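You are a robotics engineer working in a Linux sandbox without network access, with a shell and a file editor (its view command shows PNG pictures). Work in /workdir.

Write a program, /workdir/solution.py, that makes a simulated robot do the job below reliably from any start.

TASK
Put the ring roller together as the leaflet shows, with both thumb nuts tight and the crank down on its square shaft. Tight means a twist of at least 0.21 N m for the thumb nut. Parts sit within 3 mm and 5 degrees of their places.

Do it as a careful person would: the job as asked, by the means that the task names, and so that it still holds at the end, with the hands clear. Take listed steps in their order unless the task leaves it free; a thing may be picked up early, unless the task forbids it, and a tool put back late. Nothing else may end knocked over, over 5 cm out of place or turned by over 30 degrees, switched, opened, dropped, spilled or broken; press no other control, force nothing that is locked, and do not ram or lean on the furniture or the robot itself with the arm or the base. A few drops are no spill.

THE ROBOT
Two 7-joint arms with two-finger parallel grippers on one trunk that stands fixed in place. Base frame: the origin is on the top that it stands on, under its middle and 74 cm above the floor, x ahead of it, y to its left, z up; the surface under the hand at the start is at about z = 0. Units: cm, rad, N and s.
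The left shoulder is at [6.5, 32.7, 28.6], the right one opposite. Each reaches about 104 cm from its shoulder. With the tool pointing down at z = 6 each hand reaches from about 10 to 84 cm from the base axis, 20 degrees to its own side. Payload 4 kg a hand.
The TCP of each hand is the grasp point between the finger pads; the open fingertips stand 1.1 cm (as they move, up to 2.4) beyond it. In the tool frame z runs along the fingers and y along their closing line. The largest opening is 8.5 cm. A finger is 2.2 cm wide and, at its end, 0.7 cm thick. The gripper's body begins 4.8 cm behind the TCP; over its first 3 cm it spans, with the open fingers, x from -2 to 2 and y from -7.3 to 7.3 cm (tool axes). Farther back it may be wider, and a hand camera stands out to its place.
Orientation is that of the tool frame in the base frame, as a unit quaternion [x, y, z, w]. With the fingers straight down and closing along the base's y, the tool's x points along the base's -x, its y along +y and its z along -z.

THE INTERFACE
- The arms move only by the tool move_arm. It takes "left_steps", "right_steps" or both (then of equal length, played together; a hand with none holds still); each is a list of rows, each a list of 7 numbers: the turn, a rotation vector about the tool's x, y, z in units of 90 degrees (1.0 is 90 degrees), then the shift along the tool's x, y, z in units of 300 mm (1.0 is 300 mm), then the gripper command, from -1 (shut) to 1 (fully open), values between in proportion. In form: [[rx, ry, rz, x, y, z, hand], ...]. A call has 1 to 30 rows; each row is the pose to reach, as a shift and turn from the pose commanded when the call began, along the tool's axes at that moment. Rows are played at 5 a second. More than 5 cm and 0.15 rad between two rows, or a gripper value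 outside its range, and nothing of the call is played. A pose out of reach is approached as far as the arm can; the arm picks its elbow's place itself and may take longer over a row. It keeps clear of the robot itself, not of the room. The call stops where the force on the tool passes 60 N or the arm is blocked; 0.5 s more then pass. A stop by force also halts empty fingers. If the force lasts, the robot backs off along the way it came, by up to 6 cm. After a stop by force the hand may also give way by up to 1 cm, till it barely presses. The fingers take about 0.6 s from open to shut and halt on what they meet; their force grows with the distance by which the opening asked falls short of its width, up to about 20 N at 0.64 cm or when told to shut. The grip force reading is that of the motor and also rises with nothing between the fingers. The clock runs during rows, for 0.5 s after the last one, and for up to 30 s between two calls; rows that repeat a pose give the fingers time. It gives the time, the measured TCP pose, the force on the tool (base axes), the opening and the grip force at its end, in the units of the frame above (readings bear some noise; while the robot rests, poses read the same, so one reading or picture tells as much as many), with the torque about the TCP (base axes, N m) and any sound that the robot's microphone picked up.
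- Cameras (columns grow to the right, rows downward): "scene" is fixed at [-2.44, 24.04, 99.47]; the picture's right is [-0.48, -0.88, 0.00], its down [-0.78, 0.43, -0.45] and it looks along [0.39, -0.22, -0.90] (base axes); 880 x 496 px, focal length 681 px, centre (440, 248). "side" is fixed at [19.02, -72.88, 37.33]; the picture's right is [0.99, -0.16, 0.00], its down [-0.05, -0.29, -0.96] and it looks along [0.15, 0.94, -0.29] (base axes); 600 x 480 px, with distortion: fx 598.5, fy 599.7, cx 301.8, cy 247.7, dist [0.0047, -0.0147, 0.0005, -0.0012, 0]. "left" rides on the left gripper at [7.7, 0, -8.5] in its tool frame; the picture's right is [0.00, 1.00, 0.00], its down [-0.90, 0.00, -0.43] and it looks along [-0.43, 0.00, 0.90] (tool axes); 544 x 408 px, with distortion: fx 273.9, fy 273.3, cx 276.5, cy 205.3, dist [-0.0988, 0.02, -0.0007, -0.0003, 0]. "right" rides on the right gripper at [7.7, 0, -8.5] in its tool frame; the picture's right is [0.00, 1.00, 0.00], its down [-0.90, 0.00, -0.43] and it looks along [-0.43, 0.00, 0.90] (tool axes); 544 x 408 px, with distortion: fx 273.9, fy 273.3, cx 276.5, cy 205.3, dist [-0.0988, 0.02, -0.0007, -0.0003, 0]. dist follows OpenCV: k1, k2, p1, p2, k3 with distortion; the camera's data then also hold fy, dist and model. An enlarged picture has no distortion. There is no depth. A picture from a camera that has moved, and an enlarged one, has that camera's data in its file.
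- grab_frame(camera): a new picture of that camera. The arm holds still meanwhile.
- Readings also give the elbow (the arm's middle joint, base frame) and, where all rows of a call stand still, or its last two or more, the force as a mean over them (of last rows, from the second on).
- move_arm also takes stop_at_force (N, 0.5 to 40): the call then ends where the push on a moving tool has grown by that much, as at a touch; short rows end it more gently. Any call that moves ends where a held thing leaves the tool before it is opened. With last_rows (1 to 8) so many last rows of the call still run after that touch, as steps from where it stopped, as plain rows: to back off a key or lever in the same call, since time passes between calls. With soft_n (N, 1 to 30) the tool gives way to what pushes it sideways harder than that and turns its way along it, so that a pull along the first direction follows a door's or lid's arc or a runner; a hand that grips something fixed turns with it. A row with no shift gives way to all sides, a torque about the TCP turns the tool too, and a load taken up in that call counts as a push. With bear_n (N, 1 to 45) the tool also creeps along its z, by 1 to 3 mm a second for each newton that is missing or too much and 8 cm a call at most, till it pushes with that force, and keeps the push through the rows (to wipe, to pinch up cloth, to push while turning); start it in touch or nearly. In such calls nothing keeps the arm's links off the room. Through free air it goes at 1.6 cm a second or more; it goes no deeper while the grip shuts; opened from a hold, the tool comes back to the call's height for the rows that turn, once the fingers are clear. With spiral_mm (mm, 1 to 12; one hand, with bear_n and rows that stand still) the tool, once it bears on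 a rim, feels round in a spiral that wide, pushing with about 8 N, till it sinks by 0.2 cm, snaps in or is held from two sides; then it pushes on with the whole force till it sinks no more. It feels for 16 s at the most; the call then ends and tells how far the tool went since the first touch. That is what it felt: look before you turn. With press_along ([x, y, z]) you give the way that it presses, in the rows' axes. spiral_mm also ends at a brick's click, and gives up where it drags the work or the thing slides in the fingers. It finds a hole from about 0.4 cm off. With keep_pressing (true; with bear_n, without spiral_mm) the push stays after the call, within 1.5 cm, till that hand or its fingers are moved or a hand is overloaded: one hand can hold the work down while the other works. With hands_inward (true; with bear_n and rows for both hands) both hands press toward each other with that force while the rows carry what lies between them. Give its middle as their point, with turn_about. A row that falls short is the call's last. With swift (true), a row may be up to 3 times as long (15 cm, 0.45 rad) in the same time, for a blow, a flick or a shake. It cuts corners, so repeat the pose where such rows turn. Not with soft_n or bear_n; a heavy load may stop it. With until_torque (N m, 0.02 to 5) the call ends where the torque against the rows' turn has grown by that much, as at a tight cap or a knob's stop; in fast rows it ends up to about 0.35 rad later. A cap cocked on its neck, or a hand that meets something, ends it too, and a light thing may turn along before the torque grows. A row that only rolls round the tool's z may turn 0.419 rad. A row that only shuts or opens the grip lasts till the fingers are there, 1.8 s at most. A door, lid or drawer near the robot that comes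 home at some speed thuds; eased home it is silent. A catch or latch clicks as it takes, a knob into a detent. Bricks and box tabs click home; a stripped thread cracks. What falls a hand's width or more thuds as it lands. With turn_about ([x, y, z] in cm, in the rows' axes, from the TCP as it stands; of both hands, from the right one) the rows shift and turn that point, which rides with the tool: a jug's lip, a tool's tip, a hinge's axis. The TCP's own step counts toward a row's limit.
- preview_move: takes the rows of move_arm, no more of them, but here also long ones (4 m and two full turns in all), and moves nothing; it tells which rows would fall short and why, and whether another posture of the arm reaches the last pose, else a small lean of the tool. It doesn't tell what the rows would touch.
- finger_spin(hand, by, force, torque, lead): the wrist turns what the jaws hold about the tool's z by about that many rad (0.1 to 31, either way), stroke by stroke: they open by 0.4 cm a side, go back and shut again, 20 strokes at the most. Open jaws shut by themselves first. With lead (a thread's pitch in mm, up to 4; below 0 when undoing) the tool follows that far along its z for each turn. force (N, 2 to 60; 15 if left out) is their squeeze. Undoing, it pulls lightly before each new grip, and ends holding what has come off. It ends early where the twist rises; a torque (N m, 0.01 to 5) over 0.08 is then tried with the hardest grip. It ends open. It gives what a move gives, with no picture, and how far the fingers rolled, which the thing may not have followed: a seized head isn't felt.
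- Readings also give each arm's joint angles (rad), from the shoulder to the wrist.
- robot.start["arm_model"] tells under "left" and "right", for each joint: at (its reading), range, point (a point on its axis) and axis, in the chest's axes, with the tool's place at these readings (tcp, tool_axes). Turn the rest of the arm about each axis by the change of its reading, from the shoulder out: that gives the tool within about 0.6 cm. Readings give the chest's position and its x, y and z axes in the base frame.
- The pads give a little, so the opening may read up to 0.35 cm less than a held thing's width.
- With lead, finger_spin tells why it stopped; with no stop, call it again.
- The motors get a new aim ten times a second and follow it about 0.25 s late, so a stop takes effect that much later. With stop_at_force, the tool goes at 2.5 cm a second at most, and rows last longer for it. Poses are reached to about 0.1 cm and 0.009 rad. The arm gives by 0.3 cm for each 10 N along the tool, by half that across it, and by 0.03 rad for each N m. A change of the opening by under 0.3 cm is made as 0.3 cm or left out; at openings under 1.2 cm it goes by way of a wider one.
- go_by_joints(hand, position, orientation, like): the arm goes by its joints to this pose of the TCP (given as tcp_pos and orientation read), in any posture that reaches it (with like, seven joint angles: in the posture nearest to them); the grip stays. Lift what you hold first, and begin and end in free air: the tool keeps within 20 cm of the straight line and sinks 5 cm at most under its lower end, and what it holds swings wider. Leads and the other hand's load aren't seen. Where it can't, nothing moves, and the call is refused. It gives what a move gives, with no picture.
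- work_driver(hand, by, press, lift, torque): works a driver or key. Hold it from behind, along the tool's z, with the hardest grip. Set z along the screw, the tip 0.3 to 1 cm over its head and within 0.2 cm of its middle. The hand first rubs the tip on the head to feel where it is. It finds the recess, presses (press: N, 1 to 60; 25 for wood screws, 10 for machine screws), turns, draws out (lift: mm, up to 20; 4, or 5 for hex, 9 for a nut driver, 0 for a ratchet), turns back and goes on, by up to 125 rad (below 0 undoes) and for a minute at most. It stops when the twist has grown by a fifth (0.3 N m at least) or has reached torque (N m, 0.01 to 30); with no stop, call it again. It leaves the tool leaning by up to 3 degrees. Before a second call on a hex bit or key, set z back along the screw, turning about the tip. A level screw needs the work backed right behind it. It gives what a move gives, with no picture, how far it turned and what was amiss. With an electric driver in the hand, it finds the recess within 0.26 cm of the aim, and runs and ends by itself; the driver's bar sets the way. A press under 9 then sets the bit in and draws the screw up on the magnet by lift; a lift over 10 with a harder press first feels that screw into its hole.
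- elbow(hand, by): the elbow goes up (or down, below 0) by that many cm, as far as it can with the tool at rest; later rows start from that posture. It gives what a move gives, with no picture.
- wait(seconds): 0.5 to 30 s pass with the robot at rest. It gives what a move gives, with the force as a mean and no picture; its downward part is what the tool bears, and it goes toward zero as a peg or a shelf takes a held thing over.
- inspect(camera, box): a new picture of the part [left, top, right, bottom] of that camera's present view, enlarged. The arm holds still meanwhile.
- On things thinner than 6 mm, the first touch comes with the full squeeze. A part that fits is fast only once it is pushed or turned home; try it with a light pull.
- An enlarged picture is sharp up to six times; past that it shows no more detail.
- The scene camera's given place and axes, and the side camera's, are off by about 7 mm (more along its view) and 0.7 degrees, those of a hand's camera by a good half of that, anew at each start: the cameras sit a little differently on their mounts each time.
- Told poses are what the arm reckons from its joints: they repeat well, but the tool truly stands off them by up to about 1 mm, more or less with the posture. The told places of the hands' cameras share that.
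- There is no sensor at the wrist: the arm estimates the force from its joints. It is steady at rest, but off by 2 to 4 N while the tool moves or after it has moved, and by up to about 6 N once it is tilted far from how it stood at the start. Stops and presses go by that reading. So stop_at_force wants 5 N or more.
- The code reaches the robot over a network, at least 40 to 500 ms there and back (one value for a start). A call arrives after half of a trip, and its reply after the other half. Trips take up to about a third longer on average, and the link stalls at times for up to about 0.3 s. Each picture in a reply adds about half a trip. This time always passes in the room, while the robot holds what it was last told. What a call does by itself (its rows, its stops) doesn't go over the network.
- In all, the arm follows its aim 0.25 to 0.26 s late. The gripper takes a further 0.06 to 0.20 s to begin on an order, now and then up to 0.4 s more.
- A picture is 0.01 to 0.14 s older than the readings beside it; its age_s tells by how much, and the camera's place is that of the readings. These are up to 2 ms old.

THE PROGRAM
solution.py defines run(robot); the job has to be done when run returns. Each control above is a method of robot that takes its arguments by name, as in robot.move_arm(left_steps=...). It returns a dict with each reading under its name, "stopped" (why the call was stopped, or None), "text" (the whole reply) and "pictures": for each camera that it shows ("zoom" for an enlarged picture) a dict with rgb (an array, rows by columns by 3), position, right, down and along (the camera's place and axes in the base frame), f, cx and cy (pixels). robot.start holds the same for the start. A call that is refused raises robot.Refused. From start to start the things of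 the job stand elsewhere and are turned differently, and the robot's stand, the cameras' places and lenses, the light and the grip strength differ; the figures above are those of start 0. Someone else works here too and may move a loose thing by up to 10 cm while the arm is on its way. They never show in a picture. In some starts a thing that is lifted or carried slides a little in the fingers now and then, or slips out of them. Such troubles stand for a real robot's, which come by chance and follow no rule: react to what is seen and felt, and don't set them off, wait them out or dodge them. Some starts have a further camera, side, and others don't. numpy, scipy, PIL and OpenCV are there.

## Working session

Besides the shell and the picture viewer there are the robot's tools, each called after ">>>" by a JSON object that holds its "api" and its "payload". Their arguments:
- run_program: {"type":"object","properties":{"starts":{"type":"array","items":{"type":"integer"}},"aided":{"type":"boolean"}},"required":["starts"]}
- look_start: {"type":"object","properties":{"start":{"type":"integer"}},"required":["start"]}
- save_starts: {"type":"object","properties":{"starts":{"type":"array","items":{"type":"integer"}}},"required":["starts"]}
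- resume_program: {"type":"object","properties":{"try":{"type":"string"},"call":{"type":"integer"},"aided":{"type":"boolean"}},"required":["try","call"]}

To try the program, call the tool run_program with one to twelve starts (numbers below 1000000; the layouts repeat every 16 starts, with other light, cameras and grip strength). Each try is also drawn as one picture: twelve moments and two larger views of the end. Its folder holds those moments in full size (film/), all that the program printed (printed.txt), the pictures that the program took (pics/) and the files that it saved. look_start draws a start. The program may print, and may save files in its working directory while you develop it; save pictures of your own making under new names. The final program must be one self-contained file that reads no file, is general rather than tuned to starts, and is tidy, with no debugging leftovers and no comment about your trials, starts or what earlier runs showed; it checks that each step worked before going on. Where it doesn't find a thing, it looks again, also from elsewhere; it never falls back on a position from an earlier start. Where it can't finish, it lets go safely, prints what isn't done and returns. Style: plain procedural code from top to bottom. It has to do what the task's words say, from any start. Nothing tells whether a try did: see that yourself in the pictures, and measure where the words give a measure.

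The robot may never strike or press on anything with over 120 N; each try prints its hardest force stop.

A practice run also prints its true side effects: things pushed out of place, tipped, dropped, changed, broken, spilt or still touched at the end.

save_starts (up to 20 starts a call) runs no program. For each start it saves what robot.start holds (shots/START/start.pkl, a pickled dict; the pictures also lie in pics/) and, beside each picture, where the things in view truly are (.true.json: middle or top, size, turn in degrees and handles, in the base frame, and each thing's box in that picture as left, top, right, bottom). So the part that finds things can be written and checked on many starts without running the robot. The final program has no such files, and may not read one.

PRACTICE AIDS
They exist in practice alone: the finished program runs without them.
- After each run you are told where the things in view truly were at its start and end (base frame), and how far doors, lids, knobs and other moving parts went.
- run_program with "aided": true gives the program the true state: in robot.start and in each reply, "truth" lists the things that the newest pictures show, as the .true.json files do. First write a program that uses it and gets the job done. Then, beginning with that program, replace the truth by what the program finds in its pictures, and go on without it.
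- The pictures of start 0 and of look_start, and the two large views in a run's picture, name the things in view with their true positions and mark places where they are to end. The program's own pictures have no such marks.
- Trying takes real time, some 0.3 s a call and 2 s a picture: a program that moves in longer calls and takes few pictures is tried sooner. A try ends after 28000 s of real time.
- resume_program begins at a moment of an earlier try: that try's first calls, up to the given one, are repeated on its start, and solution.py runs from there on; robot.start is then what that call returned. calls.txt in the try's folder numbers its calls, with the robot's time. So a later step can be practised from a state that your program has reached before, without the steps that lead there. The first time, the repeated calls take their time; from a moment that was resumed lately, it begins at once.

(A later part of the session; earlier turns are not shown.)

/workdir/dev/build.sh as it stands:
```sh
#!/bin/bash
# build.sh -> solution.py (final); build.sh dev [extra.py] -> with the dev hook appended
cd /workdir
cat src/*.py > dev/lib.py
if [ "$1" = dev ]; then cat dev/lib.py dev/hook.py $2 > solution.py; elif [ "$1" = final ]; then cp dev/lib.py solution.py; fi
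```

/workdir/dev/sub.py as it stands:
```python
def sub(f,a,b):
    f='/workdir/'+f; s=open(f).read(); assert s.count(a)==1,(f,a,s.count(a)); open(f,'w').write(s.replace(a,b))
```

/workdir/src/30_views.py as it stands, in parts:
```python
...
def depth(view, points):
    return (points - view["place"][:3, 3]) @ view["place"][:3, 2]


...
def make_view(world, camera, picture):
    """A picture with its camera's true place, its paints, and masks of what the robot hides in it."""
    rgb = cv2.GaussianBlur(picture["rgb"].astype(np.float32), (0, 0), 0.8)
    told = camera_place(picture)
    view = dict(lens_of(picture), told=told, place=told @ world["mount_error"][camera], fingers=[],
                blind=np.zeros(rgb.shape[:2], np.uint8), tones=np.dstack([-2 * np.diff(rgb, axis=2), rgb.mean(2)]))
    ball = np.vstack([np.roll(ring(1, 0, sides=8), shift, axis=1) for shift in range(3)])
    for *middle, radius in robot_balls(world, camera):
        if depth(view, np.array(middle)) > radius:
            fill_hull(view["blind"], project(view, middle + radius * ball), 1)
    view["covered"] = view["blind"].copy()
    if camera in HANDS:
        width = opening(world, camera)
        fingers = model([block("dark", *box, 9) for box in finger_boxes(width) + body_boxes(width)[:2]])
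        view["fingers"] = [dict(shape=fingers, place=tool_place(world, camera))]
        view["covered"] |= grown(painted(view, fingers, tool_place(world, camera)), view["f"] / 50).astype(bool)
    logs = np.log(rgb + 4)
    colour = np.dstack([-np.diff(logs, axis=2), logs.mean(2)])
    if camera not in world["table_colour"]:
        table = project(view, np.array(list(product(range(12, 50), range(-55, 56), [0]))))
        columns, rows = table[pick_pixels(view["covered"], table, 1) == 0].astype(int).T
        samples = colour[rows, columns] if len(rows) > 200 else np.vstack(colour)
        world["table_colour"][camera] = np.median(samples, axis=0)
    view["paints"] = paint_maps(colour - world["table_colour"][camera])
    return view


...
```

View /tmp/a.png

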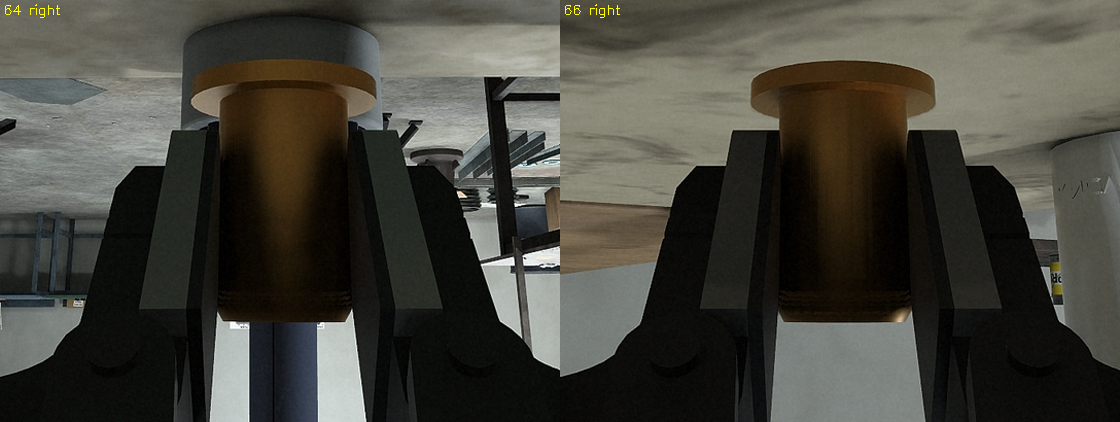

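```bash
cd /workdir && python - <<'E'
import sys; sys.path.insert(0,'dev')
from sub import sub
sub('src/30_views.py','''    """A picture with its camera's true place, its paints, and masks of what the robot hides in it."""
''','''    """A picture with its camera's true place, its paints, and masks of what the robot may hide in it."""
''')
sub('src/30_views.py','''        if depth(view, np.array(middle)) > radius:
''','''        if depth(view, np.array(middle)) > radius and not world["held"]:
''')
E
dev/build.sh dev; cat src/00_header.py src/20_shapes.py; sed -n 1,26p src/30_views.py; cat src/40_fit.py
```

```text
"""Puts the ring roller together: bushes, grooved rollers, drive roller, bridge, thumb nuts and crank.

Lengths are in cm, and a place is a 4 x 4 pose in the base frame. Every thing has a model made of convex
pieces, which is laid over the pictures to measure it and drawn into a height map to keep clear of it.
All that is known about the room and the robot is kept in one dict, called world.
"""
from contextlib import suppress
from functools import cache
from itertools import product

import cv2
import numpy as np
from numpy.linalg import inv, norm
from scipy.optimize import least_squares
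from scipy.spatial import ConvexHull
from scipy.spatial.transform import Rotation

HANDS = ("left", "right")


# ---------------------------------------------------------------- shapes

PAINTS = ("green", "steel", "dark", "bronze", "yellow", "red", "wood", "hole")


def edge_marks(start, end, first_normal, second_normal, spacing):
    """Points along an edge: place, direction, the normals of both faces, and the length each stands for."""
    length = norm(end - start)
    count = max(1, round(length / spacing))
    return [np.r_[start + (end - start) * (k + 0.5) / count, (end - start) / length, first_normal, second_normal,
                  length / count] for k in range(count)]


def solid(paint, corners, spacing=0.3):
    """A convex piece of a thing."""
    hull = ConvexHull(corners)
    normals = hull.equations[:, :3]
    marks = []
    for face, neighbours in enumerate(hull.neighbors):
        for corner, other in enumerate(neighbours):
            if other > face and normals[face] @ normals[other] < 0.9999:
                ends = hull.points[np.delete(hull.simplices[face], corner)]
                marks += edge_marks(*ends, normals[face], normals[other], spacing)
    middle = hull.points.mean(0)
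    return dict(paint=paint, corners=hull.points[hull.vertices], marks=np.array(marks), middle=middle,
                radius=norm(hull.points - middle, axis=1).max(), planes=np.unique(hull.equations.round(5), axis=0))


def ring(radius, z, x=0.0, y=0.0, sides=32):
    """A level polygon whose mean radius is the given one; four sides give a square of that half width."""
    angles = (np.arange(sides) + 0.5) * 2 * np.pi / sides
    radius *= np.sqrt(2) if sides == 4 else 2 / (1 + np.cos(np.pi / sides))
    return np.c_[x + radius * np.cos(angles), y + radius * np.sin(angles), np.full(sides, z)]


def lathe(paint, profile, x=0.0, y=0.0, sides=32):
    return solid(paint, np.vstack([ring(radius, z, x, y, sides) for radius, z in profile]))


def block(paint, xs, ys, zs, spacing=0.3):
    return solid(paint, list(product(xs, ys, zs)), spacing)


def model(solids, holes=(), blur=0.04):
    """A thing's shape: convex pieces, rims of holes as (corners, 1 if it opens upward else -1), and its edges' blur."""
    marks = [piece["marks"] for piece in solids]
    for corners, side in holes:
        facing = np.array([0.0, 0.0, side])
        marks.append(np.vstack([edge_marks(a, b, facing, facing, 0.2)
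                                for a, b in zip(corners, np.roll(corners, 1, axis=0))]))
    paints = [PAINTS.index(piece["paint"]) for piece in solids] + [PAINTS.index("hole")] * len(holes)
    corners = np.vstack([piece["corners"] for piece in solids])
    middle = (corners.min(0) + corners.max(0)) / 2
    return dict(solids=solids, holes=holes, marks=np.vstack(marks), corners=corners, middle=middle, blur=blur,
                paints=np.repeat(paints, [len(m) for m in marks]), radius=norm(corners - middle, axis=1).max())


def touches(shape, points, margin):
    """Whether any of these points, given in the shape's frame, lies in it or within the margin of it."""
    return any(((points @ piece["planes"][:, :3].T + piece["planes"][:, 3]).max(1) < margin).any()
               for piece in shape["solids"])


def middle_of(thing):
    return carried(thing["place"], thing["shape"]["middle"])


# ---------------------------------------------------------------- pictures

def camera_place(picture):
    axes = Rotation.from_matrix(np.c_[picture["right"], picture["down"], picture["along"]]).as_matrix()
    return pose(picture["position"], axes)


def lens_of(picture):
    return dict(f=picture["f"], centre=np.array([picture["cx"], picture["cy"]]), size=picture["rgb"].shape[1::-1])


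def project(view, points):
    local = (points - view["place"][:3, 3]) @ view["place"][:3, :3]
    return view["centre"] + view["f"] * local[..., :2] / np.maximum(local[..., 2:], 0.5)


def depth(view, points):
    return (points - view["place"][:3, 3]) @ view["place"][:3, 2]


def on_level(view, pixel, height):
    """The point at this height that the pixel shows."""
    eye, ray = view["place"][:3, 3], view["place"][:3, :3] @ np.r_[(pixel - view["centre"]) / view["f"], 1]
    return eye + ray * (height - eye[2]) / min(ray[2], -0.05)


# ---------------------------------------------------------------- laying a model over a picture

FINE = (("edge", 0.25), ("edge", 0.17), ("edge", 0.11), ("edge", 0.07), ("edge", 0.04))
BY_PAINT = (("paint", 1.2), ("paint", 0.9), ("paint", 0.6), ("paint", 0.4), ("edge", 0.17))
BY_EDGES = (("shift", 1.1), ("shift", 0.5), ("edge", 0.17))
FROM_AFAR = (("paint", 2.5), ("paint", 2.0)) + BY_PAINT
ON_LEVEL = (0.006, 0.006, 0.3, 2, 2, 0.03)
ANY_WAY = (0.3, 0.3, 0.3, 2, 2, 1.5)


def hidden(shape, points, eye):
    """Which points the shape hides from the eye, all in the shape's frame."""
    result = np.zeros(len(points), bool)
    rays = eye - points
    for piece in shape["solids"]:
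        near = norm(np.cross(piece["middle"] - points, rays), axis=1) < piece["radius"] * norm(rays, axis=1)
        normals, offsets = piece["planes"][:, :3].T, piece["planes"][:, 3]
        slopes = rays[near] @ normals
        crossings = -(points[near] @ normals + offsets + 0.015) / np.where(np.abs(slopes) < 1e-9, 1e-9, slopes)
        result[near] |= np.where(slopes < 0, crossings, 0).max(1) < np.where(slopes >= 0, crossings, 1).min(1)
    return result


def visible_marks(view, shape, place, others):
    """The points on a thing's edges that this view would show, and their share of those on its near side."""
    eye = carried(inv(place), view["place"][:3, 3])
    marks = shape["marks"]
    sight = unit(eye - marks[:, :3])
    first, second = (sight * marks[:, 6:9]).sum(1), (sight * marks[:, 9:12]).sum(1)
    outline = (first > 0) != (second > 0)
    hole = shape["paints"] == PAINTS.index("hole")
    crease = (np.minimum(first, second) > 0.1) & (((marks[:, 6:9] * marks[:, 9:12]).sum(1) < 0.87) | hole)
    chosen = np.flatnonzero(outline | crease)
    chosen = chosen[~hidden(shape, marks[chosen, :3], eye)]
    whole = marks[chosen, 12].sum()
    points = carried(place, marks[chosen, :3])
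    shown = (pick_pixels(view["blind"], project(view, points), 1) == 0) & (depth(view, points) > 1)
    for other in view["fingers"] + others:
        back = inv(other["place"])
        shown[shown] = ~hidden(other["shape"], carried(back, points[shown]), carried(back, view["place"][:3, 3]))
    chosen, points = chosen[shown], points[shown]
    pixels = project(view, points)
    along = project(view, points + 0.01 * marks[chosen, 3:6] @ place[:3, :3].T) - pixels
    outward = project(view, points + 0.01 * (marks[chosen, 6:9] + marks[chosen, 9:12]) @ place[:3, :3].T) - pixels
    normals = unit(along[:, ::-1] * (1, -1))
    normals *= np.where((normals * outward).sum(1, keepdims=True) < 0, -1, 1)
    scale = view["f"] / max(depth(view, carried(place, shape["middle"])), 1)
    lengths = marks[chosen, 12] * norm(along, axis=1) * 100 / scale
    return dict(points=points, pixels=pixels, normals=normals, scale=scale, paints=shape["paints"][chosen],
                lengths=lengths, weights=lengths * (0.3 + 0.7 * outline + 1.7 * hole)[chosen], outline=outline[chosen],
                share=marks[chosen, 12].sum() / max(whole, 1e-6))


def across(image, marks, steps, aside=0.0):
    """The image's values along each mark's normal."""
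    normals = marks["normals"]
    pixels = (marks["pixels"] + aside * normals[:, ::-1] * (1, -1))[:, None] + steps[:, None] * normals[:, None]
    return cv2.remap(image, (pixels - 0.5).astype(np.float32), None, cv2.INTER_LINEAR, borderMode=cv2.BORDER_REPLICATE)


def edges_across(view, marks, reach):
    """For each pixel along each mark's normal: how clear an edge lies there, and its exact offset."""
    steps = np.arange(-int(reach) - 2, int(reach) + 3)
    tones = np.mean([across(view["tones"], marks, steps, aside) for aside in (-1.5, 0, 1.5)], axis=0)
    slope = norm(np.gradient(tones, axis=1), axis=2) / (tones[..., 2].mean(1, keepdims=True) + 20)
    before, at, after = slope[:, :-2], slope[:, 1:-1], slope[:, 2:]
    between = np.clip(0.5 * (before - after) / (before - 2 * at + after - 1e-9), -0.5, 0.5)
    return ((at >= before) & (at > after)) * at ** 2 / (at ** 2 + 0.03 ** 2), steps[1:-1] + between


def edge_offsets(view, marks, reach):
    """How many pixels beside each mark the picture has its edge, and how clear that edge is."""
    clear, offsets = edges_across(view, marks, 2.5 * reach)
    best = np.arange(len(clear)), (clear * np.exp(-0.5 * (offsets / reach) ** 2)).argmax(1)
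    return offsets[best], clear[best]


def shift_offsets(view, marks, reach):
    """The offsets that come of shifting all the marks together to where most of them lie on edges."""
    clear = cv2.GaussianBlur(edges_across(view, marks, 1.5 * reach)[0], (2 * int(reach / 4) + 3, 1), reach / 14 + 0.5)
    offsets = marks["normals"] @ np.transpose(list(product(np.linspace(-reach, reach, 25), repeat=2)))
    votes = np.take_along_axis(clear, np.round(offsets).astype(int) + clear.shape[1] // 2, axis=1)
    return offsets[:, (marks["weights"] @ votes).argmax()], 3 * np.ones(len(clear))


def paint_offsets(view, marks, reach, labels, unknown):
    """How many pixels of its paint the picture has too many at each mark of the outline."""
    steps = np.linspace(-reach, reach, 21)
    drawn = across(labels.astype(np.float32), marks, steps)
    known = (across(unknown, marks, steps) == 0) & (drawn % 1 == 0)
    offsets = np.zeros(len(drawn))
    for paint in set(marks["paints"][marks["outline"]]):
        seen = across(view["paints"][PAINTS[paint]], marks, steps)
        excess = (seen - (drawn == paint + 1)) * known * np.isin(drawn, (0, paint + 1))
        offsets[marks["paints"] == paint] = excess.sum(1)[marks["paints"] == paint] * reach / 10
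    return offsets, (marks["outline"] & (drawn[:, 13] != marks["paints"] + 1)) * known.mean(1)


def in_line(view, shape, place, others):
    """Those of the others that may overlap the thing in this view."""
    def cone(shape, place):
        ray = carried(place, shape["middle"]) - view["place"][:3, 3]
        return unit(ray), np.arcsin(min((shape["radius"] + 1) / norm(ray), 1))

    ray, half = cone(shape, place)
    cones = [cone(other["shape"], other["place"]) for other in others]
    return [other for other, (its_ray, its_half) in zip(others, cones) if ray @ its_ray > np.cos(half + its_half)]


def unknown_pixels(view, others, shape):
    """Where the robot or another thing could hide this shape or pass for it; the plate's green cannot."""
    unknown = view["covered"].copy()
    for other in others:
        labels = painted(view, other["shape"], other["place"])
        unknown |= labels > (other["shape"] is SHAPES["plate"] and shape is not SHAPES["plate"])
    return unknown


def fit(view, shape, place, spread, stages, others=(), axes=np.eye(3)):
    """The place near the given one at which the model matches the view best.

    The spread says how far it may turn about, and shift along, each of the axes.
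    """
    start, others = place, in_line(view, shape, place, others)
    to_axes = np.kron(np.eye(2), axes.T) / np.array(spread)[:, None]
    stiffness = to_axes.T @ to_axes
    unknown = unknown_pixels(view, others, shape) if stages[0][0] == "paint" else None
    for cue, reach in stages:
        marks = visible_marks(view, shape, place, others)
        if len(marks["points"]) < 10:
            break
        reach = max(max(reach, shape["blur"]) * marks["scale"], 1.2)
        if cue == "paint":
            offsets, weights = paint_offsets(view, marks, reach, painted(view, shape, place), unknown)
        else:
            offsets, weights = (edge_offsets if cue == "edge" else shift_offsets)(view, marks, reach)
        middle = carried(place, shape["middle"])
        shifts = np.stack([((project(view, marks["points"] + 0.01 * axis) - marks["pixels"]) * marks["normals"]).sum(1)
                           for axis in np.eye(3)], axis=1) * 100
        slopes = np.c_[np.cross(marks["points"] - middle, shifts), shifts]
        gone = np.r_[untwist(place @ inv(start))[:3], middle - carried(start, shape["middle"])]
        step = np.zeros(6)
        for _ in range(4):
            trust = 2 * weights * marks["lengths"] / (reach ** 2 + 3 * (offsets - slopes @ step) ** 2)
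            step = np.linalg.solve(slopes.T @ (trust[:, None] * slopes) + stiffness,
                                   slopes.T @ (trust * offsets) - stiffness @ gone)
        place = about(middle, twist(step)) @ place
    return place


def paint_match(view, shape, place, others):
    """How much more of the thing's main paint there is inside its outline than just outside."""
    labels = painted(view, shape, place)
    left, top, width, height = cv2.boundingRect(labels)
    if not width:
        return 0.0
    area = np.s_[max(top - 9, 0):top + height + 9, max(left - 9, 0):left + width + 9]
    labels, known = labels[area], unknown_pixels(view, others, shape)[area] == 0
    main = np.bincount(labels.ravel(), minlength=len(PAINTS) + 1)[1:-1].argmax()
    paint = view["paints"][PAINTS[main]][area]
    margin = min(0.5 * view["f"] / max(depth(view, place[:3, 3]), 1), 9)
    inside, beside = (labels == main + 1) & known, (grown(labels, margin) > 0) & (labels == 0) & known
    return max(paint[inside].sum() / (inside.sum() + 1) - paint[beside].sum() / (beside.sum() + 1), 0)


def edge_match(view, shape, place, others):
    """How well the model's edges lie on the picture's (0 to 1), and how much of the thing is in sight."""
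    marks = visible_marks(view, shape, place, others)
    if len(marks["points"]) < 10:
        return 0.0, 0.0
    reach = max(shape["blur"] * marks["scale"], 0.8)
    offsets, clear = edge_offsets(view, marks, reach)
    return np.average(np.sqrt(clear) * np.exp(-0.5 * (offsets / reach) ** 2), weights=marks["weights"]), marks["share"]


def sighting(view, name, place, others):
    """What is kept about a thing: where it is, how well that matches the view, and how closely it was seen."""
    shape = SHAPES[name]
    others = in_line(view, shape, place, others)
    edges, share = edge_match(view, shape, place, others)
    return dict(kind=name, shape=shape, place=place, share=share, seated=False,
                quality=edges * (0.25 + 0.75 * paint_match(view, shape, place, others)) ** 0.3,
                scale=view["f"] / max(depth(view, place[:3, 3]), 1))


def measure(view, name, place, spread, others, ways=(BY_PAINT, BY_EDGES)):
    """The best sighting of the thing near this place, over its look-alike turns and these ways of fitting."""
    shape, spins = SHAPES[name], KINDS[name]["spins"]
    others = in_line(view, shape, place, others)
    sightings = []
    for stages in ways:
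        near = fit(view, shape, place, spread, stages, others)
        spun = [near @ turn("z", spin) for spin in spins]
        near = max(spun, key=lambda each: edge_match(view, shape, each, others)[0])
        sightings.append(sighting(view, name, fit(view, shape, near, spread, FINE[1:], others), others))
        if sightings[-1]["quality"] > 0.75:
            break
    return best_of(sightings)


def best_of(sightings):
    return max(sightings, key=lambda seen: seen["quality"])
```

```bash
cd /workdir && cat src/50_find.py; python -m pyflakes dev/lib.py 2>&1 | head; python - <<'E'
import ast,re
s=open('/workdir/dev/lib.py').read();t=ast.parse(s)
names=[n.name for n in t.body if isinstance(n,ast.FunctionDef)]+[x.id for n in t.body if isinstance(n,ast.Assign) for tg in n.targets for x in ast.walk(tg) if isinstance(x,ast.Name)]+[a.asname or a.name for n in t.body if isinstance(n,(ast.Import,ast.ImportFrom)) for a in n.names]
print('unused',[n for n in names if len(re.findall(r'\b'+n+r'\b',s))<2])
print(re.findall(r'#.*',s))
E
```

```text
# ---------------------------------------------------------------- finding things

FOUND = 0.5
SMALL_PAINTS = ("red", "yellow", "wood", "bronze", "steel")


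def window(view, low, size, shrink):
    """The camera that shows this part of the view, shrunk."""
    return dict(place=view["place"], f=view["f"] * shrink, centre=(view["centre"] - low) * shrink,
                size=tuple(np.maximum(np.round(size * shrink), 1).astype(int).tolist()))


def guesses(view, kind, stances, box, unknown, level):
    """The likeliest place of such a thing at a patch of its paint, with a score, for each way it may lie."""
    shape = kind["shape"]
    middle = on_level(view, box[:2] + box[2:] / 2, level + 1.5)
    scale = view["f"] / depth(view, middle)
    reach = int(1.25 * shape["radius"] * scale + 0.7 * scale)
    shrink = min(1, 22 / reach + 1.2 / scale)
    low = box[:2] - reach
    area = window(view, low, box[2:] + 2 * reach, shrink)
    warp = np.c_[np.eye(2) * shrink, (0.5 - low) * shrink - 0.5]
    doubt = cv2.warpAffine(unknown.astype(np.float32), warp, area["size"], borderValue=1)
    paints = {piece["paint"] for piece in shape["solids"]}
    seen = {paint: cv2.warpAffine(view["paints"][paint], warp, area["size"]) * (1 - doubt) for paint in paints}
    found = []
    for stance, period in stances:
        for degrees in np.arange(0, period, 10 if shape["radius"] > 5 else 20):
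            place = pose((*middle[:2], level)) @ turn("z", degrees) @ stance
            centre = carried(place, shape["middle"])
            labels = painted(window(view, project(view, centre) - reach, np.full(2, 2 * reach), shrink), shape, place)
            beside = ((grown(labels, max(0.6 * scale * shrink, 1)) > 0) & (labels == 0)).astype(np.float32)
            score = -0.8 * cv2.matchTemplate(seen[kind["paint"]], beside, cv2.TM_CCORR) / (beside.sum() + 1)
            for paint in sorted(paints):
                inside = (labels == PAINTS.index(paint) + 1).astype(np.float32)
                score += (cv2.matchTemplate(seen[paint] + 0.4 * doubt, inside, cv2.TM_CCORR)
                          / (np.count_nonzero(labels % len(PAINTS)) + 1))
            _, best, _, corner = cv2.minMaxLoc(score)
            there = on_level(view, low + reach + np.array(corner) / shrink, centre[2])
            found.append((best, pose(there - centre) @ place))
    return found


def grounded(view, name, place, reach):
    """The place, moved along the line of sight onto the table if the thing is no more than this far above it."""
    gap = carried(place, SHAPES[name]["corners"])[:, 2].min()
    sight = carried(place, SHAPES[name]["middle"]) - view["place"][:3, 3]
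    return pose(sight * gap / max(-sight[2], 1)) @ place if gap < reach else place


def levelled(name, place):
    """The place, turned about the thing's middle into one of the ways that it can lie, if it is near to one."""
    up, middle = place[2, :3], SHAPES[name]["middle"]
    nearest = max((stance[2, :3] for stance, _ in KINDS[name]["stances"]), key=lambda its_up: its_up @ up)
    return place @ about(middle, twist(np.r_[np.cross(nearest, up) * (nearest @ up > 0.94), 0, 0, 0]))


def settle(view, name, place, others):
    """A sighting of such a thing near this place: lying as guessed or, if that fits better, any other way."""
    if name == "plate":
        return measure(view, name, place, (0.015, 0.015, 0.3, 2, 2, 1), others)
    reach, lead = (3, 0.02) if name == "crank" else (0.8, 0.07)
    level = measure(view, name, grounded(view, name, levelled(name, place), reach), ON_LEVEL, others)
    if name == "nut" or name == "drive" and tilt(level["place"]) > 70:
        end_for_end = level["place"] @ about((0, 0, 0.95 if name == "nut" else 3.3), turn("x", 180))
        level = best_of([level, measure(view, name, grounded(view, name, end_for_end, reach), ON_LEVEL, others)])
    if name != "crank" and (name not in PARTS or not 0.2 < level["quality"] < 0.7):
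        return level
    starts, tried = [place], []
    if name == "crank":
        starts += [level["place"], levelled(name, place)]
        starts += [place @ about(SHAPES[name]["middle"], turn("y", degrees)) for degrees in (-15, 15)]
    for start in starts:
        askew = grounded(view, name, measure(view, name, start, ANY_WAY, others)["place"], 0)
        tried.append(sighting(view, name, askew, others))
        if tried[-1]["quality"] > 0.8:
            break
    return best_of(tried) if best_of(tried)["quality"] > level["quality"] + lead else level


def patches(view, paint, others):
    """Boxes (left, top, width, height) round the patches of this paint on the bench that no thing explains."""
    shape = min((kind["shape"] for kind in KINDS.values() if kind["paint"] == paint), key=lambda shape: shape["radius"])
    free = grown(unknown_pixels(view, others, shape), view["f"] / 200) == 0
    found = []
    for least in (0.95, 0.5):
        mask = np.uint8(free & (view["paints"][paint] > least))
        mask = cv2.morphologyEx(mask, cv2.MORPH_OPEN, np.ones((3, 3), np.uint8))
        for stats in cv2.connectedComponentsWithStats(mask)[2][1:]:
            centre = stats[:2] + stats[2:4] / 2
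            point = on_level(view, centre, 1.5)
            area = stats[4] * (depth(view, point) / view["f"]) ** 2
            likely = min(0.2 * shape["radius"] ** 2, 4) < area < 7 * shape["radius"] ** 2
            new = all(norm(box[:2] + box[2:] / 2 - centre) > 0.25 * box[2:].max() for _, box in found)
            if new and likely and -10 < point[0] < 70 and abs(point[1]) < 80:
                found.append((area * least, stats[:4]))
    return [box for _, box in sorted(found, key=lambda patch: -patch[0])]


def explain(view, paint, box, others):
    """The best sighting of a thing of this paint at a patch: lying as usual, on top of the assembly, or tipped over."""
    kinds = [kind for kind in KINDS.values() if kind["paint"] == paint]
    unknown = unknown_pixels(view, others, kinds[0]["shape"])
    point = on_level(view, box[:2] + box[2:] / 2, 3)
    off_plate = min(((np.abs(carried(inv(other["place"]), point)[:2]) - (7, 11)).max()
                     for other in others if other["kind"] == "plate"), default=np.inf)
    ground = PLATE_TOP if off_plate < 0 else 0
    best = dict(quality=0, share=0)
    for usual, level in [(True, ground)] + [(True, 6.0)] * int(off_plate < 4) + [(False, ground)]:
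        found = []
        for kind in kinds:
            split = 4 if kind["name"] == "crank" else 1
            stances = kind["stances"][:split] if usual else kind["stances"][split:]
            found += [(score, kind["name"], place)
                      for score, place in guesses(view, kind, stances, box, unknown, level)]
        tried = []
        for score, name, place in sorted(found, key=lambda guess: -guess[0]):
            least = max(0.1 if usual else 0.3, max(guess[0] for guess in found) - 0.3)
            if score < least or len(tried) == 4 or best["quality"] > 0.8:
                break
            if all(name != other or norm(untwist(inv(earlier) @ place)[:3]) > 0.6 for other, earlier in tried):
                tried.append((name, place))
                best = best_of([best, settle(view, name, place, others)])
        if best["quality"] > 0.66:
            break
    return best


def accounts_for(other, seen):
    """Whether what was seen is only this known thing over again, or a picture on the leaflet."""
    if other["kind"] == "leaflet":
        return touches(other["shape"], carried(inv(other["place"]), [middle_of(seen)]), 1)
    alike = KINDS[other["kind"]]["paint"] == KINDS[seen["kind"]]["paint"]
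    reach = 0.8 * min(other["shape"]["radius"], seen["shape"]["radius"])
    return alike and norm(middle_of(other) - middle_of(seen)) < reach


def search(view, paints, known):
    """Sightings of things at the patches of these paints that no known thing explains."""
    found = []
    for paint in paints:
        tried = []
        while len(tried) < 6:
            boxes = [box for box in patches(view, paint, known + found)
                     if all(np.abs(box - earlier).max() > 4 for earlier in tried)]
            if not boxes:
                break
            tried.append(boxes[0])
            seen = explain(view, paint, boxes[0], known + found)
            clear = seen["share"] > 0.4 and seen["quality"] > FOUND + 0.25 * (1 - seen["share"])
            if clear and not any(accounts_for(other, seen) for other in known + found):
                found.append(seen)
    return found


def leaflet_tests(view):
    """For the leaflet's green pictures, its bare paper and the table round it: points, and a map of their match."""
    pictures = [(y + dy, up + du) for y, up in product((-13.3, 0, 13.3), (3.3, 11.6, 21.7))
                for dy, du in ((-3, 0), (3, 0.3), (-1.5, -1), (1, -0.7))]
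    paper = list(product((-20, -6.7, 6.7, 20), (3, 8, 12, 17, 22))) + list(product((-13.3, 0, 13.3), (0.4, 18, 26)))
    table = list(product((-23, 23), (0, 4, 8, 12))) + list(product(range(-18, 19, 6), [-2.5]))
    green, steel, dark = (view["paints"][paint] for paint in ("green", "steel", "dark"))
    patchy = green * ramp(cv2.GaussianBlur(green, (0, 0), view["f"] / 25), 0.55, 0.3)
    shares = np.dstack([patchy, steel * (1 - dark), 1 - np.maximum(patchy, steel)])
    shares = cv2.GaussianBlur(shares, (0, 0), view["f"] / 150) * (view["covered"] == 0)[..., None]
    return [(view, np.array([(up * np.sin(LEAFLET_LEAN), y, up * np.cos(LEAFLET_LEAN) + 0.3) for y, up in spots]),
             shares @ worth)
            for spots, worth in ((pictures, (1, -0.2, -0.2)), (paper, (-1, 0.4, -0.3)), (table, (-0.5, -0.7, 0.1)))]


def find_leaflet(views):
    """The leaflet, by its three rows of three green pictures on pale paper; it stands facing the bench."""
    tests = [test for view in views for test in leaflet_tests(view)]

    def ranked(middle, spans, steps):
        xs, ys, angles = (np.arange(-span, span + step / 2, step) + at for at, span, step in zip(middle, spans, steps))
        shifts, found = np.array(list(product(xs, ys, [0]))), []
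        for degrees in angles:
            facing = turn("z", degrees)
            scores = -99.0 * (((25, 0, 0) - shifts) @ facing[:3, 0] > 0)
            for view, points, match in tests:
                scores += pick_pixels(match, project(view, shifts[:, None] + carried(facing, points))).sum(1)
            found += [(scores[k], (*shifts[k, :2], degrees)) for k in np.argsort(scores)[-3:]]
        return sorted(found, reverse=True)

    rough = ranked((25, 0, 0), (60, 70, 175), (2.5, 2.5, 10))[:12]
    _, best = max(ranked(start, (3.5, 3.5, 12.5), (0.7, 0.7, 2.5))[0] for _, start in rough)
    score, best = ranked(best, (1, 1, 3.2), (0.25, 0.25, 0.8))[0]
    return dict(kind="leaflet", shape=SHAPES["leaflet"], place=pose((*best[:2], 0)) @ turn("z", best[2]), seated=True,
                quality=score)


python3.13: No module named pyflakes
unused ['run']
['# ---------------------------------------------------------------- poses', '# ---------------------------------------------------------------- shapes', '# ---------------------------------------------------------------- the things', "# ---------------------------------------------------------------- the robot's own shape", '# ---------------------------------------------------------------- pictures', '# ---------------------------------------------------------------- laying a model over a picture', '# ---------------------------------------------------------------- finding things', '# ---------------------------------------------------------------- moving the arms', '# ---------------------------------------------------------------- looking round', '# ---------------------------------------------------------------- choosing a grasp', '# ---------------------------------------------------------------- handling parts',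 '# ---------------------------------------------------------------- putting it together']
```

```bash
cd /workdir && cat dev/cfg.json && dev/build.sh dev && python -c "import ast;ast.parse(open('solution.py').read())"
```

```text
{}
```

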